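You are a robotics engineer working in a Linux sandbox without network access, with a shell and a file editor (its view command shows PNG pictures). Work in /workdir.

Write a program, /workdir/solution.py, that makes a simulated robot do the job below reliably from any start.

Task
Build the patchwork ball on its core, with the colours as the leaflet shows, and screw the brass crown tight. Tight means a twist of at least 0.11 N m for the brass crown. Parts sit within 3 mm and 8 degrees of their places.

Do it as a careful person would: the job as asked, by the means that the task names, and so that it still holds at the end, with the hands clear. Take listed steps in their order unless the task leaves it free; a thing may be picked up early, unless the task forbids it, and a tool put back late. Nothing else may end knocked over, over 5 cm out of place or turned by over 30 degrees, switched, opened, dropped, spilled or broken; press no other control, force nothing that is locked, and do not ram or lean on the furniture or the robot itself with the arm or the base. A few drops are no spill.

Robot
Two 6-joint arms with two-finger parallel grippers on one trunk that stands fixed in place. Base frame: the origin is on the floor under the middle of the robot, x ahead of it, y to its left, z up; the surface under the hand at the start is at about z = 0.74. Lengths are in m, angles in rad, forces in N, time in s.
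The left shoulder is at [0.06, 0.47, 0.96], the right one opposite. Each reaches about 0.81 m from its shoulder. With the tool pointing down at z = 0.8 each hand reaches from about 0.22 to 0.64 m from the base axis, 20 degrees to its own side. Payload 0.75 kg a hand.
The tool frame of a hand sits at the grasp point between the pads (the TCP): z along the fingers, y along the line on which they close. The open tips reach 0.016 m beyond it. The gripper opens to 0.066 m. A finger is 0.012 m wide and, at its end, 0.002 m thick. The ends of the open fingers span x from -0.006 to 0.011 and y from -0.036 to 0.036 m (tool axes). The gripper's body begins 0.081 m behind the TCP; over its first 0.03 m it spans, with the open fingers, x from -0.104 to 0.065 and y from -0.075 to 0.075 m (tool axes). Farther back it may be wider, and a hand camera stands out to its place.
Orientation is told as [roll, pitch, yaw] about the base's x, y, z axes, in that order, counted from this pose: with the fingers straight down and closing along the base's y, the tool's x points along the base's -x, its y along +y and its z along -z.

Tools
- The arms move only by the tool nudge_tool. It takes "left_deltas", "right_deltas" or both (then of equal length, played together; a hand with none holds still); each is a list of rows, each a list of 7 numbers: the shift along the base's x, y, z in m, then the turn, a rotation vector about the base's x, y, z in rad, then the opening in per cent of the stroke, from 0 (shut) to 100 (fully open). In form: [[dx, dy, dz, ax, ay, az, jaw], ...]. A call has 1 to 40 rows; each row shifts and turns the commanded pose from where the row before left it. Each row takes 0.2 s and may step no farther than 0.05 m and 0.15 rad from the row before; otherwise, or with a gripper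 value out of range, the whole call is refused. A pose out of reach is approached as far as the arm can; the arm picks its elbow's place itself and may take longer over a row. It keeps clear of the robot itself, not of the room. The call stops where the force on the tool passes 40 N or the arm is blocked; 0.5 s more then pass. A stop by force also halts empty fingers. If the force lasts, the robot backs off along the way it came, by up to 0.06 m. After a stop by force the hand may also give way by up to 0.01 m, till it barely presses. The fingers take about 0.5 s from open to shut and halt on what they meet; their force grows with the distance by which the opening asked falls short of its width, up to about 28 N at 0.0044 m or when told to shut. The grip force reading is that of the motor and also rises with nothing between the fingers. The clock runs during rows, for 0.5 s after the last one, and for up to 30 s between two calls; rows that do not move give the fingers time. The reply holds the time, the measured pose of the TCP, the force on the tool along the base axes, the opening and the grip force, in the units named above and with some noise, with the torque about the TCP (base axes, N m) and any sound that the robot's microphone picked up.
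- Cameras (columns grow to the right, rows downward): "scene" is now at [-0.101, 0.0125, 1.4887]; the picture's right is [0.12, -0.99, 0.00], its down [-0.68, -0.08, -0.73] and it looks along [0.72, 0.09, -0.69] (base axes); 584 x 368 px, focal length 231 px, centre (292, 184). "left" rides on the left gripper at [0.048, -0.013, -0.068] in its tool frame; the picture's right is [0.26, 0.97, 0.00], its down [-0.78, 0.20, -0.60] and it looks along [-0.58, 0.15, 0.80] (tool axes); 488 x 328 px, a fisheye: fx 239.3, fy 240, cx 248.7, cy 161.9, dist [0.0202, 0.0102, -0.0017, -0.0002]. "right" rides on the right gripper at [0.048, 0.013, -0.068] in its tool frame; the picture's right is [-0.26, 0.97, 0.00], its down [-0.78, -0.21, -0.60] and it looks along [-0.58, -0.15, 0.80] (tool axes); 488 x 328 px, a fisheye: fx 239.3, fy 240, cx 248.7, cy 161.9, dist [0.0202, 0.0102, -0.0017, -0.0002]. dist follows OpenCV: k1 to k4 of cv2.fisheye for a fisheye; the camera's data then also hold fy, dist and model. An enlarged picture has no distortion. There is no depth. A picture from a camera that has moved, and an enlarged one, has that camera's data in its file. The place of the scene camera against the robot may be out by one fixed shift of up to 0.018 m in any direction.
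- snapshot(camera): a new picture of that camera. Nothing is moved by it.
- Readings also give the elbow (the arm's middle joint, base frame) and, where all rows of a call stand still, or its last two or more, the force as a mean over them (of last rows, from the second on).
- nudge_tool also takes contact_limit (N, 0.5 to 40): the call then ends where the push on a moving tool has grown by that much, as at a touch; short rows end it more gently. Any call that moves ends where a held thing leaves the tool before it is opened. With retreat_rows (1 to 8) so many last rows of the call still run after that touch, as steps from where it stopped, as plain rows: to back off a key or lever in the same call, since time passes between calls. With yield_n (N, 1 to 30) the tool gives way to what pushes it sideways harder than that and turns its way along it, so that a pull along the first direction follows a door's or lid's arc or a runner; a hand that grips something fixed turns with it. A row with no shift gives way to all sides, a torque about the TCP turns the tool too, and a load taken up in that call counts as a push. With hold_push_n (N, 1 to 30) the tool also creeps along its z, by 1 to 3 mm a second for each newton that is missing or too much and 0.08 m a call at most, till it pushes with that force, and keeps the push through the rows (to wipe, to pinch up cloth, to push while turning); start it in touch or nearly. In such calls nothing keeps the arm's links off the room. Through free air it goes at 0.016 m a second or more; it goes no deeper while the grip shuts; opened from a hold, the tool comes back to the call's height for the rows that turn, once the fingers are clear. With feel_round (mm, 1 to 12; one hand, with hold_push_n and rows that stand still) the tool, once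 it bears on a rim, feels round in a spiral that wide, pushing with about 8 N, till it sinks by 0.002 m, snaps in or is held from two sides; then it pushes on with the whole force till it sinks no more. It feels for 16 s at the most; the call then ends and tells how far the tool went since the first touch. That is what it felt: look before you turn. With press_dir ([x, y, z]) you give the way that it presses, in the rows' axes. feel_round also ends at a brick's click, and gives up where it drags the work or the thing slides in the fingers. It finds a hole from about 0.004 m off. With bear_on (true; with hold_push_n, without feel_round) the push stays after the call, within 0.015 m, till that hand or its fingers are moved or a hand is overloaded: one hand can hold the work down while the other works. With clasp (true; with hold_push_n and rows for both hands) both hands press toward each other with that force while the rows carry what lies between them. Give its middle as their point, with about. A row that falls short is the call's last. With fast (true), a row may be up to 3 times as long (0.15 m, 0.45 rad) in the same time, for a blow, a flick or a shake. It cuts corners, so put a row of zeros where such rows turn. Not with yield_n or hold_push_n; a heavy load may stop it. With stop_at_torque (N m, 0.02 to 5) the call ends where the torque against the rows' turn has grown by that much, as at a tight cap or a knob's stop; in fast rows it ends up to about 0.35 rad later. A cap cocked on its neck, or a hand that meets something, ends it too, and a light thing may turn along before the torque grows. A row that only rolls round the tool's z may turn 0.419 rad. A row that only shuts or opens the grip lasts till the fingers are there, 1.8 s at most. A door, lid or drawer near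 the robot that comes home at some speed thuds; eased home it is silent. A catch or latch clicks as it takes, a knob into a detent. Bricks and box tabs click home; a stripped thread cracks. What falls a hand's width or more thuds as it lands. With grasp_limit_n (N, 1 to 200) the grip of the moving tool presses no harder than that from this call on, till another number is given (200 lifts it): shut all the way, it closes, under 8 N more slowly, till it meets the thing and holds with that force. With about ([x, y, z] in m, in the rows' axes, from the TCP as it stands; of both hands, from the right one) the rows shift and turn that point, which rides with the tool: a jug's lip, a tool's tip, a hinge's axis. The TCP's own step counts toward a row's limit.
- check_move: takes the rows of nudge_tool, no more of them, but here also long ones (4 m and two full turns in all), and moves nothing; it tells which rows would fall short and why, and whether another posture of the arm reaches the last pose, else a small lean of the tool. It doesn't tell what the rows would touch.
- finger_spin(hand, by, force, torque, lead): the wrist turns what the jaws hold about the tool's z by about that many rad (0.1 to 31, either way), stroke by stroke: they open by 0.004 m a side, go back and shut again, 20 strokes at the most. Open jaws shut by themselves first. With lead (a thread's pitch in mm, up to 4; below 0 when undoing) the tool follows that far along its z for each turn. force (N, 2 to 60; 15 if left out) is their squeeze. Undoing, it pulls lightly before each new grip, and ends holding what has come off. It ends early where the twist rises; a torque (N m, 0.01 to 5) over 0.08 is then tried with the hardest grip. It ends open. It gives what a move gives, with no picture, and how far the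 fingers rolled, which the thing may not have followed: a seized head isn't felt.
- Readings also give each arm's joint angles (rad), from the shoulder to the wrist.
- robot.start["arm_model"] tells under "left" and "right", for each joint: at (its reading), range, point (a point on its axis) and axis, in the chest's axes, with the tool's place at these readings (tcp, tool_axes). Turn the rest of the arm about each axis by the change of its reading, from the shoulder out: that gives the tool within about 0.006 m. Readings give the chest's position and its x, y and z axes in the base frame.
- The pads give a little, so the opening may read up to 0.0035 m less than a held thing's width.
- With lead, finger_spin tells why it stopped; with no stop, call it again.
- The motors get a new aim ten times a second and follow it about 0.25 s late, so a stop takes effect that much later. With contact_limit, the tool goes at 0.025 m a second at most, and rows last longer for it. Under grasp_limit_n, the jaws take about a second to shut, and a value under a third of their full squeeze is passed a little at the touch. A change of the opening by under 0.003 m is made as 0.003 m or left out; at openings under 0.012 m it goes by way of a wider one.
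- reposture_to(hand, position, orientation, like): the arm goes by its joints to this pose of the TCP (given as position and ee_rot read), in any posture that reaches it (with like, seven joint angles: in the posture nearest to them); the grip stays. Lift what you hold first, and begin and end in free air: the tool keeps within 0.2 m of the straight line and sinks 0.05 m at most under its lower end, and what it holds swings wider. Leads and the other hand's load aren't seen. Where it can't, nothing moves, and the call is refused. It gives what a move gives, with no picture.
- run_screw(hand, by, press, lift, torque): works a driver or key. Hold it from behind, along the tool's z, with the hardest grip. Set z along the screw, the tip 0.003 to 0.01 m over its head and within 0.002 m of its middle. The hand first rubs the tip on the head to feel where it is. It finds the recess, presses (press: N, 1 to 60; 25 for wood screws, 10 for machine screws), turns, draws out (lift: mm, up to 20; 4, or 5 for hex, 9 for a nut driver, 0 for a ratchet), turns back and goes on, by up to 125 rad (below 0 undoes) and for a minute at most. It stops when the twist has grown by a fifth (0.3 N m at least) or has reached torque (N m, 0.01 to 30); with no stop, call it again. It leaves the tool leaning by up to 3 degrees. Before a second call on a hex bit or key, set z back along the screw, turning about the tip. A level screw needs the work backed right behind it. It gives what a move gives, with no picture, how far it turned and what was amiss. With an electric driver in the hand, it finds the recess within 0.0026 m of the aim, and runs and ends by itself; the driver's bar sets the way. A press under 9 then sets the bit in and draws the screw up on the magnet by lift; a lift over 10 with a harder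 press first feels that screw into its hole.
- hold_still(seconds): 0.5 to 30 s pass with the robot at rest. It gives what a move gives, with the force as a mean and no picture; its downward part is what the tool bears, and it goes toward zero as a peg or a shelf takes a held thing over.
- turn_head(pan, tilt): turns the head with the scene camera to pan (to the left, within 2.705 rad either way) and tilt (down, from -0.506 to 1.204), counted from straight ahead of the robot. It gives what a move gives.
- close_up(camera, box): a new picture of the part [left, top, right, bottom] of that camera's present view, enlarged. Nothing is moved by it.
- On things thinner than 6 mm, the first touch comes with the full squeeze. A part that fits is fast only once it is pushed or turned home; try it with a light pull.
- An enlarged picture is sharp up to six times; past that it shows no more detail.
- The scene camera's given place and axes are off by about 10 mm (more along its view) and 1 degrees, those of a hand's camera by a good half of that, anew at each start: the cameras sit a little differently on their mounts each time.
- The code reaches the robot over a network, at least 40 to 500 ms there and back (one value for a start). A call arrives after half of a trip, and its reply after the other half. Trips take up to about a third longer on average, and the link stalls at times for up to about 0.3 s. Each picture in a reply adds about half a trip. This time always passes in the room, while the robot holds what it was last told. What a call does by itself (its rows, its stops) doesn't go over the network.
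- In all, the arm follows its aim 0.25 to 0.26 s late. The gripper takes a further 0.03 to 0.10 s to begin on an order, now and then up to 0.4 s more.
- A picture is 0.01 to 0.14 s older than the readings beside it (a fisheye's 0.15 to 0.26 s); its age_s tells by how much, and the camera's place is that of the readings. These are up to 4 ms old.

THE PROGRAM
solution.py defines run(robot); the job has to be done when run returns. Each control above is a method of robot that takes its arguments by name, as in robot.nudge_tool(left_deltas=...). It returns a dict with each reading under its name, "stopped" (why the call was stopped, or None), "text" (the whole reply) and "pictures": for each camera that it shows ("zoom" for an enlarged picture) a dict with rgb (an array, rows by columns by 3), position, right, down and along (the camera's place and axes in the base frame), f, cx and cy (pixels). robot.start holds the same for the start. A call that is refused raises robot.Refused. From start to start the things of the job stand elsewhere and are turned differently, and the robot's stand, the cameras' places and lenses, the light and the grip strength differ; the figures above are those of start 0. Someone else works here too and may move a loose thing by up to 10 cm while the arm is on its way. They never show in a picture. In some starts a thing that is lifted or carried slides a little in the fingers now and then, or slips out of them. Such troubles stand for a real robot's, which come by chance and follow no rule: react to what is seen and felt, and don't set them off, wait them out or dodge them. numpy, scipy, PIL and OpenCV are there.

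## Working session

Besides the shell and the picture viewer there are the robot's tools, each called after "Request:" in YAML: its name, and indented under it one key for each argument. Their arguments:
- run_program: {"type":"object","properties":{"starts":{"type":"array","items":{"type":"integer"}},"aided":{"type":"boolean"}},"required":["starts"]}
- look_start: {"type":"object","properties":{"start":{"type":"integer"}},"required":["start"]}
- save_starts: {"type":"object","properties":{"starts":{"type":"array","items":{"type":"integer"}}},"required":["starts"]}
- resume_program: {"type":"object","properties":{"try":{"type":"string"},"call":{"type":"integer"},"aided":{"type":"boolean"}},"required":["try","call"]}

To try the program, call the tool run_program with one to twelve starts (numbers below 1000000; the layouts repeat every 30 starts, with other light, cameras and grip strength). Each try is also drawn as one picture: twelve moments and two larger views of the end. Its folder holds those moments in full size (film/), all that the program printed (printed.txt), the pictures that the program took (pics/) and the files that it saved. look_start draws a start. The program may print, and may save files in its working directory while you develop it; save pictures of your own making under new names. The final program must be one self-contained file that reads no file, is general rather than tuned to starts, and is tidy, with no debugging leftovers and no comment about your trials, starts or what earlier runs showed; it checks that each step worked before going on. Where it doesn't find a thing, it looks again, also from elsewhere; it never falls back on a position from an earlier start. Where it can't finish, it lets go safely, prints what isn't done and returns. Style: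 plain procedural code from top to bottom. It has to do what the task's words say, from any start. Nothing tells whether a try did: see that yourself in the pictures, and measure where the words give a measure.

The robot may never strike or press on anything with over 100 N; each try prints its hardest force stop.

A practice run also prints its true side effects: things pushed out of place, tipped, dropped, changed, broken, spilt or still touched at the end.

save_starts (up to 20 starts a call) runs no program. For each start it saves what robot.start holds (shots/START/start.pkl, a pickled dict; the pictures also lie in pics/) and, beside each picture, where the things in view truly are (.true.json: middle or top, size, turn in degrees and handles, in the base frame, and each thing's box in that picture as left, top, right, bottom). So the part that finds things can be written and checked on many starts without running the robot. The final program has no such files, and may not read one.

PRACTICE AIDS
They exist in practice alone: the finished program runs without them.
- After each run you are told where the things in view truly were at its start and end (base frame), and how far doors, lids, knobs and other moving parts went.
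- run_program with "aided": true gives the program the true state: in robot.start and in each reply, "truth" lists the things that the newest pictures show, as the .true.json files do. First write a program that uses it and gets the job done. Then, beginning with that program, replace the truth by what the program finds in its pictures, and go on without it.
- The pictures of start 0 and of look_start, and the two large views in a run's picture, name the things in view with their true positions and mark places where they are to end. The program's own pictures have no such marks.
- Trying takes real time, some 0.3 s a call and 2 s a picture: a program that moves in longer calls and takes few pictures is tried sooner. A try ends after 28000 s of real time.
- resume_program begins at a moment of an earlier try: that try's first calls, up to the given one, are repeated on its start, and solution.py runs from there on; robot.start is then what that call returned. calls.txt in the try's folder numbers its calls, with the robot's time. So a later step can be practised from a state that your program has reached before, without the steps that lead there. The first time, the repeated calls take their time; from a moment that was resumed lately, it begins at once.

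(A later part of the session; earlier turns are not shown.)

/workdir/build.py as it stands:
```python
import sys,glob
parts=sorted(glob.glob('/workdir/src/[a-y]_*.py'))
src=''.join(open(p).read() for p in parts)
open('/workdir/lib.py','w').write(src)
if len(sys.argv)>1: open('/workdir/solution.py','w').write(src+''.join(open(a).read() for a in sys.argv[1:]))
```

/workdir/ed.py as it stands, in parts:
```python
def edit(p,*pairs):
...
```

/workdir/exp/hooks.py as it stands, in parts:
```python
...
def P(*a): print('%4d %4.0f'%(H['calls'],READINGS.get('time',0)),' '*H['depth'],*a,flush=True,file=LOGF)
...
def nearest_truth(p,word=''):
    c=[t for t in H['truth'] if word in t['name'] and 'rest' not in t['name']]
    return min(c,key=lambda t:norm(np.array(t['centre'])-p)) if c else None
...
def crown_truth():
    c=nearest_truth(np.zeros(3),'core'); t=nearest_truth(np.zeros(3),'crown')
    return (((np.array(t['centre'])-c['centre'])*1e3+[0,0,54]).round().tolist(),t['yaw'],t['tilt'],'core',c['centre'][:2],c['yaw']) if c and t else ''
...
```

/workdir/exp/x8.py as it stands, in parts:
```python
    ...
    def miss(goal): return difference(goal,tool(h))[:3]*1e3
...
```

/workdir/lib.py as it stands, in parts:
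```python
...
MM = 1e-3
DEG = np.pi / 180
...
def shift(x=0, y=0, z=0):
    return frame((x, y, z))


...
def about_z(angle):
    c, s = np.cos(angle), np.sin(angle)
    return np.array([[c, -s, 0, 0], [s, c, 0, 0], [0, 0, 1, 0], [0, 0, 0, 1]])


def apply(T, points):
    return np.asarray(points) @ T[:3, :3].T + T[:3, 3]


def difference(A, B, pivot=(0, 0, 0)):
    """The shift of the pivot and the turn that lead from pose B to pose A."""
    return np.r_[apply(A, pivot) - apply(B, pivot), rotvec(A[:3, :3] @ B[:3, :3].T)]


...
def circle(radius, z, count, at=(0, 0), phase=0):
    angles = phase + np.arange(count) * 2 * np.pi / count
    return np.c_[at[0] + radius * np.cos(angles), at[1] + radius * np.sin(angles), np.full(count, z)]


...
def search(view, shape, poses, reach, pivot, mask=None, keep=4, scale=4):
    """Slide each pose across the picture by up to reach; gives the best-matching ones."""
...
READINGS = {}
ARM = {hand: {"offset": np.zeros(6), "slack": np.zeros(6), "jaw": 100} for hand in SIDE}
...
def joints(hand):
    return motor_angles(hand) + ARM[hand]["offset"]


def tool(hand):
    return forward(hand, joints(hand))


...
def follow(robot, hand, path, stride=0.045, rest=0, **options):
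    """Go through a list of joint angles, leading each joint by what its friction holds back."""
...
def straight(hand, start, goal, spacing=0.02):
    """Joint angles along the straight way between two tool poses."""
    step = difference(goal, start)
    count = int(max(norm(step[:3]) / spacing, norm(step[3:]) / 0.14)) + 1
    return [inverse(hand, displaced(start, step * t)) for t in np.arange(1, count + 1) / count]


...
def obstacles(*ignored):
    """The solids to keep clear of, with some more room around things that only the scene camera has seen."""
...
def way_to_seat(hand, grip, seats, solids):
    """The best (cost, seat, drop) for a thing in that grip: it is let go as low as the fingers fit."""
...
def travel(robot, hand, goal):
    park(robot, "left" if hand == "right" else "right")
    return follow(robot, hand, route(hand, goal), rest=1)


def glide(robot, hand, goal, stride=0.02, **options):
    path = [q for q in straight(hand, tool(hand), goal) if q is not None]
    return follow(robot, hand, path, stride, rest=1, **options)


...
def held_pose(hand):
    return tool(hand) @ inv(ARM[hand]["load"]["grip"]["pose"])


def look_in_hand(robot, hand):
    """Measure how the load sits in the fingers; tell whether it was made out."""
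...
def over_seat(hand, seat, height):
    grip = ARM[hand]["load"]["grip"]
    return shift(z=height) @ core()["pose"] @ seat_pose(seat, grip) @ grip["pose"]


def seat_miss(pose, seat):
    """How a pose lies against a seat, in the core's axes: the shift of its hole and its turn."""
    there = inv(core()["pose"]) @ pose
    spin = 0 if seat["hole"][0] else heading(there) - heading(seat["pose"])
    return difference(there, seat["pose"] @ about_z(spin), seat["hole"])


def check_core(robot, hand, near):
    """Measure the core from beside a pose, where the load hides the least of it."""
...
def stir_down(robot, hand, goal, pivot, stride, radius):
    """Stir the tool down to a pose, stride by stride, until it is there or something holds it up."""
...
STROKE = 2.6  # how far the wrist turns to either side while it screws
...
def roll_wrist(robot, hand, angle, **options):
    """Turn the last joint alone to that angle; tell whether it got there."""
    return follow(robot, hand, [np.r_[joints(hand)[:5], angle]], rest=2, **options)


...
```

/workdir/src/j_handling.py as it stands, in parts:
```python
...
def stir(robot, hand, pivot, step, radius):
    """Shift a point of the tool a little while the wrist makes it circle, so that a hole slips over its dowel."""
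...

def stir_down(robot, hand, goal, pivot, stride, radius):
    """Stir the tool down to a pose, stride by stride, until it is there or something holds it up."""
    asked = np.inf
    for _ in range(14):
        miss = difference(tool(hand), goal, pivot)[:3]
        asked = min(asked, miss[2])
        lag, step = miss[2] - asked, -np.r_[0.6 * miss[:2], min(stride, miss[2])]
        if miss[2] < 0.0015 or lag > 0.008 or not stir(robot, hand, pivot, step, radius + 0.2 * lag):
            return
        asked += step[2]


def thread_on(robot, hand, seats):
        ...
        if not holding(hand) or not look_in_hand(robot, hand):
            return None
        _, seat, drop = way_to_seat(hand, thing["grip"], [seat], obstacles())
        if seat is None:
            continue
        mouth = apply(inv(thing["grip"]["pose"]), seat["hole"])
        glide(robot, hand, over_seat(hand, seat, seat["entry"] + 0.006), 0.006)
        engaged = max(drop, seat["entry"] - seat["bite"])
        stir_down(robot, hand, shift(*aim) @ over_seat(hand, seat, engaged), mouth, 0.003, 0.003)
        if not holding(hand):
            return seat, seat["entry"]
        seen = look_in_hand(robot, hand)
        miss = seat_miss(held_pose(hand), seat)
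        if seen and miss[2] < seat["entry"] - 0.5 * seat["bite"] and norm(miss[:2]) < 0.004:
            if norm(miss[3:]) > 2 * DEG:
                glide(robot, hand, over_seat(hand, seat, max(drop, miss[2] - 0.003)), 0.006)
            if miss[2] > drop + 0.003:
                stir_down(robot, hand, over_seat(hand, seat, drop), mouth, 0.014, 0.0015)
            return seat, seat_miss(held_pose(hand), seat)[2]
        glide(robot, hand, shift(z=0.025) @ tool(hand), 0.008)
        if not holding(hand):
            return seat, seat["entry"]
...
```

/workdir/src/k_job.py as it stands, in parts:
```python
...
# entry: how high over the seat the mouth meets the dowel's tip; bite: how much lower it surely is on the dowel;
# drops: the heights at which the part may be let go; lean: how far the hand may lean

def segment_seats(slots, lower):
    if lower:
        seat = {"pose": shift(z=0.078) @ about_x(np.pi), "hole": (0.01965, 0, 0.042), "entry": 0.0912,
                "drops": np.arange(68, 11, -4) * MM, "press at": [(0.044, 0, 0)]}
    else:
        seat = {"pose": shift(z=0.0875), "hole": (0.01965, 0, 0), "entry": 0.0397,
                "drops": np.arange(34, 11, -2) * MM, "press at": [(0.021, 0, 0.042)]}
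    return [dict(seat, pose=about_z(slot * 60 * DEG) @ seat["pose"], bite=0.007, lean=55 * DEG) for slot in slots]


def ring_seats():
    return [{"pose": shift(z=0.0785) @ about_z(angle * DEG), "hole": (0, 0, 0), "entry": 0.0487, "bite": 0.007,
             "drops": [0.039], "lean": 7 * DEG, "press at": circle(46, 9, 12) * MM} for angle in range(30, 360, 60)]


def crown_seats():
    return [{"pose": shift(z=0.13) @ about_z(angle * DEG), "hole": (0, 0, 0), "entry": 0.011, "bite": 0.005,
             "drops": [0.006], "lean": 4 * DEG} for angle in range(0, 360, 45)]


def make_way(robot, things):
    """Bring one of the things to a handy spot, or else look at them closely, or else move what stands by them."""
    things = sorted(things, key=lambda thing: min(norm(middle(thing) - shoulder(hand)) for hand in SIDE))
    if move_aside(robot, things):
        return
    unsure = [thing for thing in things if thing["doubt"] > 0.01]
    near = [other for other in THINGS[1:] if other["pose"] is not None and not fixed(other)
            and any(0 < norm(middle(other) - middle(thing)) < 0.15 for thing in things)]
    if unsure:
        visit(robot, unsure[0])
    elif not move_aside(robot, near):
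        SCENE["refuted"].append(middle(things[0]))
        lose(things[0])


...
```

```bash
cd /workdir && cat runs/052_start38/log.txt | cut -c1-260 | grep -v "PULL\| back"; echo; grep -A60 "CHECKPOINT 14" runs/051_start38/log.txt | cut -c1-260 | head -60
```

```text
 503 1055  START r-1 b-1 c+1 r+0 b+0 c+0 b-1 c-1 r-1 b-1 c+0 r-1
 503 1055  MAKE WAY
 503 1055   TAKE crown left at [681.2 137.4 753.1] lean 43 cost 0.0 q [-0.6  1.1  0.9  0.5  0.4 -0.7]
 505 1062    #0 look_at n3 0.58 [ 0.7 -1.8  1. ] [  0.6  -0.6 -11.8] err [-4.  -0.4  0.1] lean 43
 507 1065    settle [ 0.6 -0.5 -1.3] 0 [ 0.6 -0.5 -1.3] 0.3
 509 1067   grip True w 26.5/27.0
 511 1069   #1 look_in_hand n1 0.43 [-1.5  1.   1.8] [2.2 0.3 1.3] err [-3.5  0.3 -0.4] lean 43
 511 1069   #2 look_in_hand n44 0.43 [-1.6  2.3  2.6] [-16.6   0.2   0.9] err [-3.2  0.2 -0.6] lean 43
 511 1069   SET DOWN
 516 1083    #3 look_at n3 0.61 [5.  0.9 0.2] [-0.3 -1.4  5.7] err [-4.4 -0.4  0.6] lean 46
 516 1083  TAKE crown left at [335.7 176.6 754.6] lean 1 cost 0.0 q [-0.8  0.5  1.9  0.   0.7  0.1]
 518 1088   #4 look_at n3 0.58 [-1.1  1.6 -0.7] [ 0.5  1.4 -0.6] err [-5.4  1.2 -0. ] lean 1
 521 1093   settle [-0.4  2.  -2.1] 1 [-0.9  0.9  0.5] 0.4
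 523 1094  grip True w 26.5/27.0
 525 1097  #5 look_in_hand n1 0.60 [ 0.5  0.6 -1.1] [ 0.2 -1.1 -1. ] err [-5.   1.4  0.7] lean 1
 527 1099  #6 check_core n1 0.60 [0.8 1.5 2.1] [-0.2 -0.   1.5] err [-4.2  0.4  2.1] lean 1
 529 1101  #7 look_in_hand n1 0.59 [ 0.   0.  -0.1] [-0.2 -0.2 -0.2] err [-3.3  0.5  2. ] lean 1
 536 1123  stirred 0.3,-0.0|10(2) 0.8,-0.7|6(2) 0.4,0.2|3(3) -0.3,0.6|3(6) 0.3,-0.7|3(8) 0.8,-1.2|3(8) 1.1,-1.3|3(9)
 536 1123  on tip ([5.0, -1.0, 140.0], 141.0, 1, 'core', [0.303, -0.01], 80.0)
 547 1146  stirred -0.6,1.0|7(-5) 2.5,-2.7|8(-1) 0.1,-1.2|6(1) -0.8,0.0|4(0) -0.2,-2.5|4(3)
 547 1146  on ([-1.0, -3.0, 140.0], 141.0, 1, 'core', [0.303, -0.01], 80.0)
 557 1165  stroke True q5 2.59 Tz 0.14 [0.9, -2.9, 5.6] ([0.0, -1.0, 139.0], -58.0, 1, 'core', [0.303, -0.01], 80.0) r-1 b-1 c+1 r+0 b+0 c+0 b+0 c-1 r-1 b-1 c+0 r-1
 563 1174  FINAL r-1 b-1 c+1 r+0 b+0 c+0 b+0 c-1 r-1 b-1 c+0 r-1 ([0.0, -3.0, 143.0], -58.0, 2, 'core', [0.303, -0.01], 80.0) cpu 8
 563 1174  END

 503 1055  CHECKPOINT 14
 503 1055  MAKE WAY
 503 1055   TAKE crown left at [681.2 137.4 753.1] lean 43 cost 0.0 q [-0.6  1.1  0.9  0.5  0.4 -0.7]
 505 1062    #124 look_at n3 0.58 [ 0.7 -2.1  1.1] [  0.4  -0.7 -12.3] err [-4.  -0.7  0.3] lean 43
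 505 1062   grip False w 41.7/27.0
 505 1062  MAKE WAY
 505 1062   TAKE crown left at [682.  135.3 754.3] lean 44 cost 0.0 q [-0.4  1.1  0.9 -0.5  0.4 -2.5]
 507 1068    #125 look_at n3 0.56 [0.6 1.5 0.5] [ 0.8 -0.6  1.4] err [-3.4  0.8  0.8] lean 43
 509 1071    settle [-0.5 -1.8  0.1] 0 [-0.5 -1.8  0.1] 0.3
 511 1074   grip True w 26.5/27.0
 513 1076   #126 look_in_hand n1 0.50 [ 1.2 -0.3  0.7] [0.7 0.8 0.8] err [-3.8  0.6  1. ] lean 43
 513 1076   #127 look_in_hand n44 0.50 [1.2 0.7 0.6] [-17.3   0.7   1. ] err [-3.8  0.6  1. ] lean 43
 513 1076   SET DOWN
 518 1089    #128 look_at n3 0.55 [ 0.4 -0.1 -1.5] [-0.8 -0.6  1.4] err [-3.6 -0.4  0.4] lean 45
 518 1089  TAKE crown left at [333.5 174.6 754.4] lean 1 cost 0.0 q [-0.8  0.5  1.9 -0.   0.7  0.2]
 520 1093   #129 look_at n3 0.58 [-1.3  1.6 -0.7] [ 1.4  0.9 -1.9] err [-4.8  1.2 -0.3] lean 1
 523 1098   settle [-0.2  2.1 -1.1] 1 [-0.3  0.5  0.3] 0.3
 525 1100  grip True w 26.5/27.0
 527 1102  #130 look_in_hand n1 0.61 [ 0.5  0.2 -1.6] [ 0.1 -1.3 -0.3] err [-4.6  1.   1. ] lean 1
 527 1102  THREAD
 529 1105   #131 check_core n1 0.61 [0.4 1.6 2.3] [-0.1 -0.   1.2] err [-4.6  0.4  2.3] lean 0
 531 1107   #132 look_in_hand n1 0.58 [ 0.   0.  -0.1] [-0.1 -0.2  0.2] err [-3.4  0.5  1.4] lean 1
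 535 1115   ~~ moved ball core stand [0.303, -0.01, 0.81] [0.305, -0.007, 0.81] 84.0 0 hand 0.10
 535 1119   stirred 1.0,-1.1|11(2) 1.1,0.5|6(2) 0.1,-0.9|4(1) 2.6,3.4|-1(-3)
 536 1119   #133 look_in_hand n1 0.59 [-0.1 -0.1  0.2] [ 0.6 -1.1  0.1] err [-3.7  0.6  1.5] lean 2
 538 1121   !! nudge_tool [('stopped', 'stopped in row 5 (left hand): the force on the tool passed its limit at 40 N (the readings are from after the stop); the commanded pose is now the measured one')]
 539 1123   #134 check_core n1 0.33 [ 6.9 -8.9 -0.2] [0.  0.  0.1] err [  3.3 -34.6  -1.2] lean 6
 539 1123   REFIND CORE
 540 1123    !! nudge_tool [('stopped', 'stopped in row 7 (left hand): the force on the tool passed its limit at 40 N (the readings are from after the stop); the commanded pose is now the measured one')]
 547 1126    #135 refind_core n3 0.60 [25.6 44.2 -1.9] [ 0.4 -0.2 14.1] err [ 13.    3.3 -22.6] lean 10
 547 1126   refound [324.2  34.8] [0.311, 0.031, 0.833]
 547 1126  threaded None
 547 1126  SET DOWN
 548 1126   !! nudge_tool [('stopped', 'stopped in row 6 (left hand): the force on the tool passed its limit at 40 N (the readings are from after the stop); the commanded pose is now the measured one')]
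 549 1132   !! nudge_tool [('stopped', 'stopped in row 4 (left hand): the force on the tool passed its limit at 40 N (the readings are from after the stop); the commanded pose is now the measured one')]
 550 1133   ~~ moved ball core stand [0.348, 0.064, 0.813] [0.351, 0.067, 0.81] 90.0 0 hand 0.11
 552 1136   #136 look_at n3 0.29 [8.  6.5 0.1] [-0.1  1.2 19.6] err [-3.  -1.2 12.5] lean 11
 552 1136   any way ['0.00']
 554 1139  #137 look_at n3 0.45 [22.  31.4 -5.1] [ 2.1 -2.6 -8.3] err [-5.7 -1.4 -5.1] lean 15
 562 1145  found [('crown', 'MISSING')]
 564 1149  found [('crown', 'MISSING')]
 566 1152  found [('crown', 'MISSING')]
 568 1155  found [('crown', 'MISSING')]
 570 1157  found [('crown', 'MISSING')]
 573 1162  found [('crown', 'MISSING')]
 575 1164  found [('crown', 'MISSING')]
 577 1167  found [('crown', 'MISSING')]
 579 1169  found [('crown', 'MISSING')]
 587 1172  found [('crown', 'MISSING')]
 587 1172  WITHDRAW None
 587 1172  FINAL r+0 b+0 c+0 r-1 b-1 c+0 b+1 c+0 r-1 b-1 c-2 r-2 ([0.0, 0.0, 136.0], 135.0, 0, 'core', [0.351, 0.067], 90.0) cpu 119
 587 1172  END
```

```bash
cd /workdir && for s in 35 53 54 55 47; do echo == $s; grep -A40 "CHECKPOINT 14" runs/051_start$s/log.txt | cut -c1-230 | grep "stirred\|look_in_hand\|threaded\|stroke\|regrip " | head -9; done; grep -n "CROWN\|^CORE" src/b_models.py src/f_kinds.py
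```

```text
== 35
 450 1053   #111 look_in_hand n1 0.46 [ 0.2  0.9 -0.3] [-1.6  1.3 -0.1] err [-0.5 -0.8 -0.1] lean 48
 450 1053   #112 look_in_hand n44 0.46 [-0.2  2.   0.7] [-18.8   0.2   0.4] err [ 0.  -1.2 -0.2] lean 48
 464 1086  #115 look_in_hand n1 0.58 [ 0.6  0.5 -1.2] [-0.1 -0.9 -0.6] err [ 0.9 -0.3  0.5] lean 1
 468 1092   #117 look_in_hand n1 0.56 [-0.   0.   0.3] [-0.   0.4 -0.1] err [0.6 0.1 0.2] lean 2
 474 1112   stirred -1.5,-1.4|10(-1) -2.5,-0.2|10(-2) -1.1,0.0|8(-3) -0.2,-1.4|5(0) -0.3,-0.9|4(0) -0.5,-0.8|4(0)
 475 1112   #118 look_in_hand n1 0.56 [-0.   0.   0.1] [ 0.2  0.1 -0.7] err [ 0.1 -0.4  0.4] lean 1
 480 1119   #120 look_in_hand n1 0.57 [ 0.   0.  -0.1] [ 0.  -0.1 -0.4] err [0.2 0.6 0.8] lean 1
 487 1142   stirred -1.5,-1.6|14(0) -2.1,0.7|9(-2) -0.6,1.6|8(-2) -0.5,-1.4|6(-1) 0.2,0.0|3(-0) 0.1,-1.0|4(0) -0.5,-0.2|1(1)
 488 1142   #121 look_in_hand n1 0.56 [ 0.1 -0.  -0.1] [0.  0.4 0.4] err [0.  0.1 1. ] lean 1
== 53
 510 1216   #123 look_in_hand n1 0.46 [-0.9 -0.8  2.7] [1.1 2.4 1. ] err [ 2.1  6.4 -0.4] lean 44
 510 1216   #124 look_in_hand n44 0.46 [-1.   0.3  2.8] [-18.2   2.1   0.2] err [ 2.3  6.4 -0.5] lean 44
 523 1246  #127 look_in_hand n1 0.62 [ 0.2 -1.2 -1.8] [ 0.3 -0.6 -0.5] err [-1.   3.6  1.8] lean 1
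 527 1251   #129 look_in_hand n1 0.59 [-0.1 -0.   0.2] [ 0.2 -0.3  0.1] err [3.6 3.1 1.4] lean 0
 531 1264   stirred 1.1,1.0|10(2) 1.1,0.9|4(0) -0.6,-2.4|4(4) 0.6,-0.3|1(2)
 532 1264   #130 look_in_hand n1 0.59 [ 0.  0. -0.] [0.  0.  0.3] err [4.  2.4 1.3] lean 1
 532 1264  threaded (0, 7)
 533 1272  stroke True q5 2.59 Tz 0.16 [4.0, -9.6, 5.3] ([0.0, 0.0, 136.0], -123.0, 0, 'core', [0.282, -0.009], -28.0) c+2 r+1 b+1 c+1 r+0 b+1 r-1 b+0 c+0 r-1 b+1 c+0
 543 1295  regrip 5.6 [285.6  -7. ]
== 54
 475  964   #116 look_in_hand n1 0.56 [ 0.9 -1.9 -0.6] [ 0.4  0.8 -0. ] err [ 1.8 -5.6 -0.4] lean 24
 488  987  #119 look_in_hand n1 0.59 [-0.1 -0.4 -1.7] [-0.1 -0.7 -0.3] err [ 4.1 -3.3  0.7] lean 0
 492  995   #121 look_in_hand n1 0.56 [ 0.1  0.1 -0. ] [-0.3  0.   0.3] err [ 0.4 -1.6  1.1] lean 2
 498 1012   stirred -1.7,-0.9|10(-1) -1.6,-0.9|8(-1) -1.6,0.4|7(-0) 0.4,-0.9|7(-1) -0.1,-0.4|4(-2) 0.1,-1.3|3(-0)
 499 1012   #122 look_in_hand n1 0.57 [ 0.3 -0.   0.1] [ 0.2  3.3 -0.1] err [ 0.6 -1.4  0.4] lean 1
 504 1017   #124 look_in_hand n1 0.56 [0.  0.  0.1] [-0.   0.1 -0. ] err [ 1.1 -1.5  0.8] lean 2
 510 1035   stirred -0.4,-2.9|16(3) -1.3,-1.9|12(-0) -0.5,0.6|6(0) 0.2,-1.1|5(0) -1.5,-1.1|3(1) -0.1,0.2|-1(5)
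 511 1035   #125 look_in_hand n1 0.57 [-0.1 -0.1 -0. ] [ 0.5 -0.7 -0.2] err [ 0.5 -1.5  0.8] lean 2
 511 1035  threaded (0, 5)
== 55
 508 1065  #119 look_in_hand n1 0.59 [ 0.4  0.5 -1.9] [ 0.4 -0.9 -0.6] err [4.8 0.4 0.2] lean 2
 512 1072   #121 look_in_hand n1 0.60 [ 0.1  0.1 -0.1] [-0.3 -0.1  0.5] err [ 5.7 -0.6  2.1] lean 1
 518 1090   stirred -0.6,1.9|16(3) 0.9,-0.1|10(2) 0.7,-1.1|8(1) 0.5,0.1|6(2) 1.0,-0.9|3(0) -0.1,-0.1|-0(4)
 519 1090   #122 look_in_hand n1 0.61 [-0.1  0.   0.1] [-0.6 -0.4 -0.2] err [ 5.5 -0.9  1.9] lean 2
 519 1090  threaded (0, 6)
 520 1092  stroke True q5 2.60 Tz 0.11 [-2.5, -4.4, 2.7] ([0.0, 0.0, 136.0], 155.0, 0, 'core', [0.282, 0.0], -100.0) b+0 c+0 r+0 b+0 c+1 r+1 c-1 r-1 b-1 c+0 r+0 b-1
 526 1106  regrip 6.6 [287.5  -0.8]
 528 1116  stroke True q5 2.60 Tz 0.13 [-1.7, -5.7, -0.4] ([0.0, 0.0, 135.0], -142.0, 0, 'core', [0.282, -0.001], -100.0) b+0 c+0 r+0 b-1 c+1 r+1 c-2 r-1 b-1 c+0 r+0 b-1
 535 1131  regrip 6.0 [287.7  -1.3]
== 47
 507 1058  #125 look_in_hand n1 0.60 [-0.1  0.4 -1.2] [-0.2 -1.   1.7] err [-2.7  1.3 -0.3] lean 1
 511 1062   #127 look_in_hand n1 0.54 [-0.   0.   0.1] [0.  0.  0.8] err [-4.1  3.   0.3] lean 1
 515 1073   stirred 1.7,-1.0|11(3) 0.9,0.7|4(0) 1.3,0.3|3(2) -0.9,0.1|-0(5)
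 516 1073   #128 look_in_hand n1 0.55 [-0.   0.   0.1] [-0.1 -0.8 -0.9] err [-4.3  1.7  0.8] lean 2
 516 1073  threaded (0, 5)
 517 1082  stroke True q5 2.59 Tz 0.07 [2.9, -8.7, 6.7] ([0.0, 0.0, 135.0], -152.0, 0, 'core', [0.305, -0.003], -4.0) c+1 r+0 b+0 c-1 r-1 b+1 r+0 b+0 c-1 r+0 b+1 c+0
 525 1098  regrip 5.1 [301.9  -0.8]
 527 1115  stroke True q5 2.59 Tz 0.18 [1.2, -3.2, 0.0] ([0.0, -1.0, 135.0], -90.0, 0, 'core', [0.305, -0.002], -5.0) c+1 r+0 b+0 c+0 r-1 b+1 r+0 b+0 c-1 r+1 b+1 c+1
 533 1129  regrip 4.6 [301.5  -0.6]
src/b_models.py:94:CORE = core_shape()
src/b_models.py:96:CROWN = [solid(lathe([(28.5, 0), (28.5, 2), (7.3, 7)], 48), 2, 45), solid(lathe([(14, 16), (14, 28), (9, 32)], 12), crease=35)]
src/f_kinds.py:64:    "crown": {"shape": CROWN, "middle": 0.014 * UP, "radius": 0.031, "period": 30, "bulk": CROWN, "rests": [ON_TABLE],
```

```bash
cd /workdir && grep -n "def glide" -A14 src/*.py | cut -c1-170 && cat > exp/x48.py <<'EOF'
RESUME='/workdir/runs/051_start38/state14.pkl'
def pull(robot,h,seat,tag,up=0.012):
    T0=tool(h); f0=READINGS[h+'_wrist_force']
    follow(robot,h,straight(h,T0,shift(z=up)@T0),0.004,rest=3); T1=tool(h); f1=READINGS[h+'_wrist_force']
    c=nearest_truth(np.zeros(3),'core')
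    P('PULL',tag,up,'rise',difference(T1,T0)[:3]*1e3,'f',f0,f1,'true',c['centre'],c['tilt'],crown_truth()[0])
    glide(robot,h,T0,0.004); P(' back',difference(tool(h),T0)[:3]*1e3,READINGS[h+'_wrist_force'],crown_truth())
def thread_on(robot,h,seats):
    thing=ARM[h]['load']; _,seat,drop=way_to_seat(h,thing['grip'],seats,obstacles())
    check_core(robot,h,over_seat(h,seat,seat['entry']+.03)); travel(robot,h,over_seat(h,seat,seat['entry']+.02)); look_in_hand(robot,h)
    mouth=apply(inv(thing['grip']['pose']),seat['hole'])
    for k in range(6):
        glide(robot,h,over_seat(h,seat,.017),.006); stir_down(robot,h,over_seat(h,seat,.004),mouth,.003,.003)
        P('on',crown_truth(),seat_miss(held_pose(h),seat)[:3]*1e3)
        if crown_truth()[0][2]<138: break
        pull(robot,h,seat,'tip',.012)
    for up in (.008,.012,.016): pull(robot,h,seat,'on',up)
    roll_wrist(robot,h,STROKE,stop_at_torque=.1); pull(robot,h,seat,'turned',.008); pull(robot,h,seat,'turned',.012)
    raise SystemExit
EOF
python3 build.py exp/hooks.py exp/x48.py
```

```text
src/i_looking.py:16:def glide(robot, hand, goal, stride=0.02, **options):
src/i_looking.py-17-    path = [q for q in straight(hand, tool(hand), goal) if q is not None]
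src/i_looking.py-18-    return follow(robot, hand, path, stride, rest=1, **options)
src/i_looking.py-19-
src/i_looking.py-20-
src/i_looking.py-21-def scene_view(robot):
src/i_looking.py-22-    """The whole table, pieced together from enlarged pictures of the scene camera."""
src/i_looking.py-23-    for hand in SIDE:
src/i_looking.py-24-        park(robot, hand)
src/i_looking.py-25-    READINGS.update(robot.turn_head(pan=0, tilt=0.9))
src/i_looking.py-26-    rows, columns = SCENE["picture"]["rgb"].shape[:2]
src/i_looking.py-27-    width = int(min(0.6 * SCENE["picture"]["f"], columns / 3))
src/i_looking.py-28-    height = round(width * rows / columns)
src/i_looking.py-29-    tiles = [[robot.close_up(camera="scene", box=[left, top, left + width, top + height])["pictures"]["zoom"]
src/i_looking.py-30-              for left in range(columns // 2 - 3 * width // 2, columns // 2 + width, width)]
```

Request:
resume_program:
  try: "051_start38"
  call: 503
  aided: true

```text
start 38: the program ran to its end; ended at 1152 s after 45 calls; force stops 0; side effects: ball crown is still touched; picture: runs/053_start38/film.png
truly, at the start (base frame, m): ball core stand middle [0.532, 0.125, 0.81], turned 63.0 degrees; red ball segment middle [0.377, 0.338, 0.773], turned -146.0 degrees; blue ball segment middle [0.496, 0.321, 0.773], turned -146.0 degrees; cream ball segment middle [0.332, 0.404, 0.773], turned -146.0 degrees; red ball segment middle [0.407, 0.454, 0.773], turned -146.0 degrees; blue ball segment middle [0.451, 0.388, 0.773], turned -146.0 degrees; cream ball segment middle [0.421, 0.271, 0.773], turned -146.0 degrees; blue ball segment middle [0.373, -0.29, 0.761], turned -27.0 degrees; cream ball segment middle [0.45, -0.047, 0.761], turned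 90.0 degrees; red ball segment middle [0.328, -0.044, 0.761], turned 113.0 degrees; blue ball segment middle [0.66, 0.046, 0.761], turned -2.0 degrees; cream ball segment middle [0.71, -0.131, 0.761], turned 55.0 degrees; red ball segment middle [0.368, 0.08, 0.761], turned -106.0 degrees; gold braid ring middle [0.591, -0.076, 0.768], turned -86.0 degrees; brass crown middle [0.686, 0.136, 0.756], turned -114.0 degrees; segment peg board middle [0.426, 0.37, 0.757], turned -56.0 degrees
truly, at the end (base frame, m): ball core stand middle [0.303, -0.01, 0.81], turned 80.0 degrees; blue ball segment middle [0.329, -0.03, 0.797], turned -39.0 degrees; red ball segment middle [0.297, -0.042, 0.797], turned -100.0 degrees; blue ball segment middle [0.298, -0.043, 0.849], turned -101.0 degrees; cream ball segment middle [0.278, 0.012, 0.849], turned 140.0 degrees; red ball segment middle [0.273, -0.021, 0.849], turned -161.0 degrees; blue ball segment middle [0.308, 0.023, 0.849], turned 80.0 degrees; cream ball segment middle [0.329, -0.031, 0.849], turned -40.0 degrees; red ball segment middle [0.334, 0.001, 0.849], turned 20.0 degrees; gold braid ring middle [0.303, -0.01, 0.823], turned 27.0 degrees; brass crown middle [0.304, -0.009, 0.898], turned -59.0 degrees; ring rest middle [0.592, -0.076, 0.752], turned -86.0 degrees; segment peg board middle [0.42, 0.376, 0.757], turned -56.0 degrees; yellow fabric tile middle [0.42, -0.816, 0.752], turned -3.0 degrees
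```

```bash
cd /workdir && cat runs/053_start38/log.txt | cut -c1-240 | tail -n +14
```

```text
 524 1096  grip True w 26.5/27.0
 526 1098  #5 look_in_hand n1 0.61 [-0.1 -0.7 -1.5] [ 0.  -1.  -0.2] err [-5.4  1.2  0.9] lean 1
 528 1101  #6 check_core n1 0.59 [0.6 1.6 2.2] [-0.2 -0.   1.4] err [-4.4  0.4  2.2] lean 1
 530 1103  #7 look_in_hand n1 0.59 [ 0.   0.  -0.2] [ 0.  -0.3  0.2] err [-3.7 -0.   1.6] lean 1
 537 1124  stirred 1.6,-0.8|13(3) -0.2,2.2|8(-2) 0.3,-0.0|2(-2) 0.4,0.1|2(-1) 0.3,-0.1|2(1) 0.4,-0.1|2(4) 0.4,-0.2|1(9)
 537 1124  on ([0.0, 0.0, 136.0], 141.0, 0, 'core', [0.303, -0.01], 80.0) [-0.1 -0.4  5.5]
 538 1126  PULL on 0.008 rise [0.6 0.8 4.8] f [2.9, -10.4, 9.0] [-2.9, 4.0, -6.0] true [0.303, -0.01, 0.81] 0 [0.0, 1.0, 141.0]
 539 1128   back [ 1.2 -0.7  4.1] [8.3, -17.1, 2.1] ([1.0, -1.0, 140.0], 141.0, 1, 'core', [0.303, -0.01], 80.0)
 540 1130  PULL on 0.012 rise [-0.6  0.6  8.6] f [8.3, -17.1, 2.1] [-2.1, 4.7, -5.3] true [0.303, -0.01, 0.81] 0 [0.0, 0.0, 149.0]
 541 1132   back [-0.2 -0.7  0.3] [8.7, -17.9, 1.1] ([1.0, -2.0, 140.0], 142.0, 1, 'core', [0.303, -0.01], 80.0)
 542 1134  PULL on 0.016 rise [ 0.1  0.1 13.9] f [8.7, -17.9, 1.1] [0.8, -2.0, -4.4] true [0.303, -0.01, 0.81] 0 [1.0, -1.0, 154.0]
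 543 1136   back [ 0.3 -0.3  2.2] [0.8, -4.2, 2.7] ([1.0, -2.0, 142.0], 142.0, 2, 'core', [0.303, -0.01], 80.0)
 544 1142  stroke True q5 2.59 Tz 0.1 [0.7, -2.6, 3.1] ([2.0, -1.0, 139.0], -59.0, 4, 'core', [0.303, -0.01], 80.0) r+0 b+1 b+0 c+0 r-1 b-1 c+0 r+0
 545 1145  PULL turned 0.008 rise [ 1.2 -2.1  9.9] f [0.7, -2.6, 3.1] [5.8, -11.7, -0.7] true [0.303, -0.01, 0.81] 0 [3.0, -3.0, 149.0]
 546 1147   back [-0.1  0.9  0.2] [-1.0, 1.3, 0.9] ([2.0, 0.0, 139.0], -59.0, 4, 'core', [0.303, -0.01], 80.0)
 547 1150  PULL turned 0.012 rise [ 0.1 -1.  12.3] f [-1.0, 1.3, 0.9] [8.2, -14.5, -2.0] true [0.303, -0.01, 0.81] 0 [2.0, -1.0, 151.0]
 548 1152   back [-0.7  0.6  2.7] [-0.2, -2.5, 2.5] ([1.0, 1.0, 142.0], -59.0, 4, 'core', [0.303, -0.01], 80.0)
 548 1152  FINAL r+0 b+1 b+0 c+0 r-1 b-1 c+0 r+0 ([1.0, 1.0, 142.0], -59.0, 4, 'core', [0.303, -0.01], 80.0) cpu 4
 548 1152  END
```

```bash
cd /workdir && python3 - <<'EOF'
s=open('exp/x48.py').read()
s=s.replace("""    for up in (.008,.012,.016): pull(robot,h,seat,'on',up)
    roll_wrist(robot,h,STROKE,stop_at_torque=.1); pull(robot,h,seat,'turned',.008); pull(robot,h,seat,'turned',.012)
""","""    roll_wrist(robot,h,joints(h)[5]+.5,stop_at_torque=.1)
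    for up in (.008,.012,.016,.012): pull(robot,h,seat,'turned',up)
    roll_wrist(robot,h,STROKE,stop_at_torque=.1)
    for up in (.008,.012,.016,.012): pull(robot,h,seat,'turned',up)
""")
open('exp/x48.py','w').write(s)
EOF
python3 build.py exp/hooks.py exp/x48.py
```

```text
(no output)
```

Request:
resume_program:
  try: "051_start38"
  call: 503
  aided: true

```text
start 38: the program ran to its end; ended at 1166 s after 51 calls; force stops 0; side effects: ball crown is still touched; picture: runs/054_start38/film.png
truly, at the start (base frame, m): ball core stand middle [0.532, 0.125, 0.81], turned 63.0 degrees; red ball segment middle [0.377, 0.338, 0.773], turned -146.0 degrees; blue ball segment middle [0.496, 0.321, 0.773], turned -146.0 degrees; cream ball segment middle [0.332, 0.404, 0.773], turned -146.0 degrees; red ball segment middle [0.407, 0.454, 0.773], turned -146.0 degrees; blue ball segment middle [0.451, 0.388, 0.773], turned -146.0 degrees; cream ball segment middle [0.421, 0.271, 0.773], turned -146.0 degrees; blue ball segment middle [0.373, -0.29, 0.761], turned -27.0 degrees; cream ball segment middle [0.45, -0.047, 0.761], turned 90.0 degrees; red ball segment middle [0.328, -0.044, 0.761], turned 113.0 degrees; blue ball segment middle [0.66, 0.046, 0.761], turned -2.0 degrees; cream ball segment middle [0.71, -0.131, 0.761], turned 55.0 degrees; red ball segment middle [0.368, 0.08, 0.761], turned -106.0 degrees; gold braid ring middle [0.591, -0.076, 0.768], turned -86.0 degrees; brass crown middle [0.686, 0.136, 0.756], turned -114.0 degrees; segment peg board middle [0.426, 0.37, 0.757], turned -56.0 degrees
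truly, at the end (base frame, m): ball core stand middle [0.306, -0.009, 0.811], turned -91.0 degrees; red ball segment middle [0.305, -0.041, 0.798], turned -92.0 degrees; cream ball segment middle [0.277, -0.024, 0.799], turned -151.0 degrees; blue ball segment middle [0.334, -0.026, 0.798], turned -32.0 degrees; blue ball segment middle [0.307, 0.024, 0.851], turned 88.0 degrees; cream ball segment middle [0.335, -0.028, 0.849], turned -32.0 degrees; red ball segment middle [0.335, 0.006, 0.85], turned 28.0 degrees; blue ball segment middle [0.306, -0.043, 0.849], turned -92.0 degrees; cream ball segment middle [0.278, 0.008, 0.851], turned 149.0 degrees; red ball segment middle [0.277, -0.025, 0.85], turned -152.0 degrees; gold braid ring middle [0.306, -0.009, 0.824], turned -144.0 degrees; brass crown middle [0.307, -0.011, 0.893], turned -59.0 degrees; ring rest middle [0.592, -0.076, 0.752], turned -86.0 degrees; segment peg board middle [0.42, 0.376, 0.757], turned -56.0 degrees; yellow fabric tile middle [0.42, -0.816, 0.752], turned -3.0 degrees
```

```bash
cd /workdir && cat runs/054_start38/log.txt | cut -c1-240 | tail -n +17
```

```text
 522 1096   settle [-0.7  1.8 -0.9] 0 [-0.7  1.8 -0.9] 0.6
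 524 1098  grip True w 26.5/27.0
 526 1100  #6 look_in_hand n1 0.60 [ 0.5 -0.5 -1.7] [ 0.  -1.2 -1.1] err [-5.3  1.2  0.8] lean 1
 528 1102  #7 check_core n1 0.60 [0.6 1.2 2.3] [-0.2 -0.   1.4] err [-4.4  0.   2.3] lean 1
 530 1104  #8 look_in_hand n1 0.58 [ 0.   0.  -0.1] [-0.1 -0.2  0.3] err [-3.7 -0.1  1.8] lean 1
 536 1123  stirred 0.8,-0.4|14(3) 1.2,-0.3|6(2) 0.8,0.4|3(-1) 0.5,0.2|2(3) 0.4,0.5|2(-1) 0.4,0.3|1(8)
 536 1123  on ([0.0, 0.0, 136.0], 141.0, 0, 'core', [0.303, -0.01], 80.0) [ 0.4 -0.3  5.5]
 538 1128  PULL turned 0.008 rise [-0.3  2.5  0.4] f [6.0, -12.1, 7.1] [-2.2, 6.1, -12.7] true [0.303, -0.008, 0.81] 0 [-1.0, 0.0, 136.0]
 539 1130   back [ 1.   1.9 -0. ] [9.6, -17.3, -1.5] ([0.0, 0.0, 136.0], 114.0, 0, 'core', [0.304, -0.008], 81.0)
 540 1130  ~~ moved ball core stand [0.304, -0.008, 0.81] [0.302, -0.006, 0.816] 81.0 0 hand 0.09
 540 1132  PULL turned 0.012 rise [-1.2  1.8  6.4] f [9.6, -17.3, -1.5] [-7.4, 14.6, -17.5] true [0.302, -0.006, 0.816] 0 [0.0, 0.0, 136.0]
 541 1132  ~~ moved ball core stand [0.302, -0.006, 0.816] [0.305, -0.012, 0.813] 81.0 1 hand 0.10
 541 1133   back [ 1.  -2.5  3.5] [2.4, -7.0, -8.6] ([0.0, 1.0, 136.0], 114.0, 1, 'core', [0.305, -0.012], 81.0)
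 542 1136  PULL turned 0.016 rise [-1.1  1.9  8.9] f [2.4, -7.0, -8.6] [-5.2, 11.6, -18.5] true [0.304, -0.009, 0.822] 0 [-1.0, 0.0, 136.0]
 543 1137   back [-0.1 -1.1  1.5] [3.9, -5.4, -11.2] ([-1.0, 1.0, 136.0], 114.0, 1, 'core', [0.306, -0.013], 81.0)
 544 1139  PULL turned 0.012 rise [-0.5  1.2  6.1] f [3.9, -5.4, -11.2] [-0.5, 1.4, -16.9] true [0.305, -0.012, 0.821] 1 [-1.0, 1.0, 136.0]
 545 1141   back [ 1.4 -2.3  5.4] [1.5, -2.0, -8.3] ([-1.0, 3.0, 136.0], 114.0, 2, 'core', [0.307, -0.017], 81.0)
 546 1150  stroke True q5 2.60 Tz 0.09 [-11.3, 24.6, -16.1] ([3.0, -3.0, 136.0], -59.0, 3, 'core', [0.306, -0.008], -92.0) r+0 b+1z59 b+0 c+0 r+0 b-1z110 c+1z110 r+0
 547 1152  PULL turned 0.008 rise [ 1.  -2.6 11.7] f [-11.3, 24.6, -16.1] [-7.2, 12.1, -18.3] true [0.307, -0.012, 0.826] 2 [3.0, -2.0, 136.0]
 548 1154   back [-0.9 -0.7 -2.3] [12.8, -25.5, -6.7] ([2.0, -3.0, 136.0], -59.0, 2, 'core', [0.306, -0.009], -92.0)
 549 1156  PULL turned 0.012 rise [ 0.9 -1.2 13.5] f [12.8, -25.5, -6.7] [3.8, -9.0, -13.6] true [0.307, -0.011, 0.826] 2 [2.0, -2.0, 136.0]
 550 1158   back [-1.1  1.4 -0.5] [12.1, -24.9, -6.3] ([2.0, -2.0, 136.0], -59.0, 2, 'core', [0.305, -0.008], -92.0)
 551 1160  PULL turned 0.016 rise [-0.8  0.2 14.9] f [12.1, -24.9, -6.3] [-5.4, 8.5, -18.3] true [0.304, -0.007, 0.827] 2 [2.0, -3.0, 136.0]
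 552 1162   back [ 1.  -0.5  2.4] [7.6, -14.5, -11.2] ([1.0, -2.0, 136.0], -59.0, 2, 'core', [0.307, -0.009], -91.0)
 553 1164  PULL turned 0.012 rise [ 0.8 -0.3 11.6] f [7.6, -14.5, -11.2] [-5.1, 13.4, -19.0] true [0.308, -0.009, 0.826] 2 [1.0, -2.0, 136.0]
 554 1166   back [-0.7  0.5 -2.9] [12.6, -25.2, -8.4] ([1.0, -2.0, 136.0], -59.0, 2, 'core', [0.306, -0.009], -91.0)
 554 1166  FINAL r+0 b+0 b-1 c-1 r-1 b-1z110 c+0z110 r-1 ([1.0, -2.0, 136.0], -59.0, 2, 'core', [0.306, -0.009], -91.0) cpu 4
 554 1166  END
```

```bash
cd /workdir && python3 - <<'EOF'
import glob,re
for f in sorted(glob.glob('runs/04[3-9]*/log.txt')+glob.glob('runs/05*/log.txt')):
    t=open(f).read()
    if 'CHECKPOINT 14' not in t: continue
    t=t.split('CHECKPOINT 14')[1]; out=[]
    for l in t.split('\n'):
        if 'check_core' in l: cz=float(re.search(r'err \[(.*?)\]',l).group(1).split()[2])
        if 'stirred' in l: last=l.split()[-1]; n=len(l.split())-4; want=True
        if 'look_in_hand' in l and 'want' in dir() and want: want=False; out.append('%s n%d dz %.1f'%(last,n,float(re.search(r'err \[(.*?)\]',l).group(1).split()[2])-cz))
        if 'threaded' in l: out.append(l.split('threaded')[1])
    print(f[5:-8],out)
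EOF
```

```text
047_start1 ['1.5,-0.0|3(1) n6 dz -1.1', '0.1,-0.4|1(1) n6 dz -0.8', ' (0, 7)']
051_start35 ['-0.5,-0.8|4(0) n5 dz -0.3', '-0.5,-0.2|1(1) n6 dz 0.4', ' (0, 7)']
051_start38 ['2.6,3.4|-1(-3) n3 dz -0.8', ' None']
051_start47 ['-0.9,0.1|-0(5) n3 dz -0.5', ' (0, 5)']
051_start53 ['0.6,-0.3|1(2) n3 dz -0.2', ' (0, 7)']
051_start54 ['0.1,-1.3|3(-0) n5 dz -0.9', '-0.1,0.2|-1(5) n5 dz -0.6', ' (0, 5)']
051_start55 ['-0.1,-0.1|-0(4) n5 dz -0.2', ' (0, 6)']
```

```bash
cd /workdir && python3 - <<'EOF'
from ed import edit
edit('src/k_job.py',
("""# drops: the heights at which the part may be let go; lean: how far the hand may lean
""","""# stray: how far beside the seat it may then seem to be; push: how far the arm may be held up before it gives up;
# drops: the heights at which the part may be let go; lean: how far the hand may lean
"""),
("""    return [dict(seat, pose=about_z(slot * 60 * DEG) @ seat["pose"], bite=0.007, lean=55 * DEG) for slot in slots]
""","""    seat.update(bite=0.007, stray=0.004, push=0.008, lean=55 * DEG)
    return [dict(seat, pose=about_z(slot * 60 * DEG) @ seat["pose"]) for slot in slots]
"""),
(("def ring_seats():","def make_way"),'''def ring_seats():
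    seat = {"hole": (0, 0, 0), "entry": 0.0487, "bite": 0.007, "stray": 0.004, "push": 0.008, "drops": [0.039],
            "lean": 7 * DEG, "press at": circle(46, 9, 12) * MM}
    return [dict(seat, pose=shift(z=0.0785) @ about_z(angle * DEG)) for angle in range(30, 360, 60)]


def crown_seats():
    seat = {"hole": (0, 0, 0), "entry": 0.011, "bite": 0.0063, "stray": 0.012, "push": 0.013, "drops": [0.005],
            "lean": 4 * DEG}
    return [dict(seat, pose=shift(z=0.13) @ about_z(angle * DEG)) for angle in range(0, 360, 45)]


'''))
edit('src/j_handling.py',
("def stir_down(robot, hand, goal, pivot, stride, radius):","def stir_down(robot, hand, goal, pivot, stride, radius, push=0.008):"),
("lag > 0.008 or not stir(robot, hand, pivot, step, radius + 0.2 * lag)","lag > push or not stir(robot, hand, pivot, step, radius + 0.2 * min(lag, 0.008))"),
("mouth, 0.003, 0.003)","mouth, 0.003, 0.003, seat[\"push\"])"),
("norm(miss[:2]) < 0.004:","norm(miss[:2]) < seat[\"stray\"]:"))
EOF
sed -n 1,36p src/k_job.py | tail -22; cat ed.py
```

```text
    if lower:
        seat = {"pose": shift(z=0.078) @ about_x(np.pi), "hole": (0.01965, 0, 0.042), "entry": 0.0912,
                "drops": np.arange(68, 11, -4) * MM, "press at": [(0.044, 0, 0)]}
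    else:
        seat = {"pose": shift(z=0.0875), "hole": (0.01965, 0, 0), "entry": 0.0397,
                "drops": np.arange(34, 11, -2) * MM, "press at": [(0.021, 0, 0.042)]}
    seat.update(bite=0.007, stray=0.004, push=0.008, lean=55 * DEG)
    return [dict(seat, pose=about_z(slot * 60 * DEG) @ seat["pose"]) for slot in slots]


def ring_seats():
    seat = {"hole": (0, 0, 0), "entry": 0.0487, "bite": 0.007, "stray": 0.004, "push": 0.008, "drops": [0.039],
            "lean": 7 * DEG, "press at": circle(46, 9, 12) * MM}
    return [dict(seat, pose=shift(z=0.0785) @ about_z(angle * DEG)) for angle in range(30, 360, 60)]


def crown_seats():
    seat = {"hole": (0, 0, 0), "entry": 0.011, "bite": 0.0063, "stray": 0.012, "push": 0.013, "drops": [0.005],
            "lean": 4 * DEG}
    return [dict(seat, pose=shift(z=0.13) @ about_z(angle * DEG)) for angle in range(0, 360, 45)]


def edit(p,*pairs):
    p='/workdir/'+p; s=open(p).read()
    for a,b in pairs:
        if isinstance(a,tuple):
            i=s.index(a[0]); j=s.index(a[1],i) if a[1] else len(s); s=s[:i]+b+s[j:]
        else:
            assert s.count(a)==1,(p,a,s.count(a)); s=s.replace(a,b)
    open(p,'w').write(s)
```

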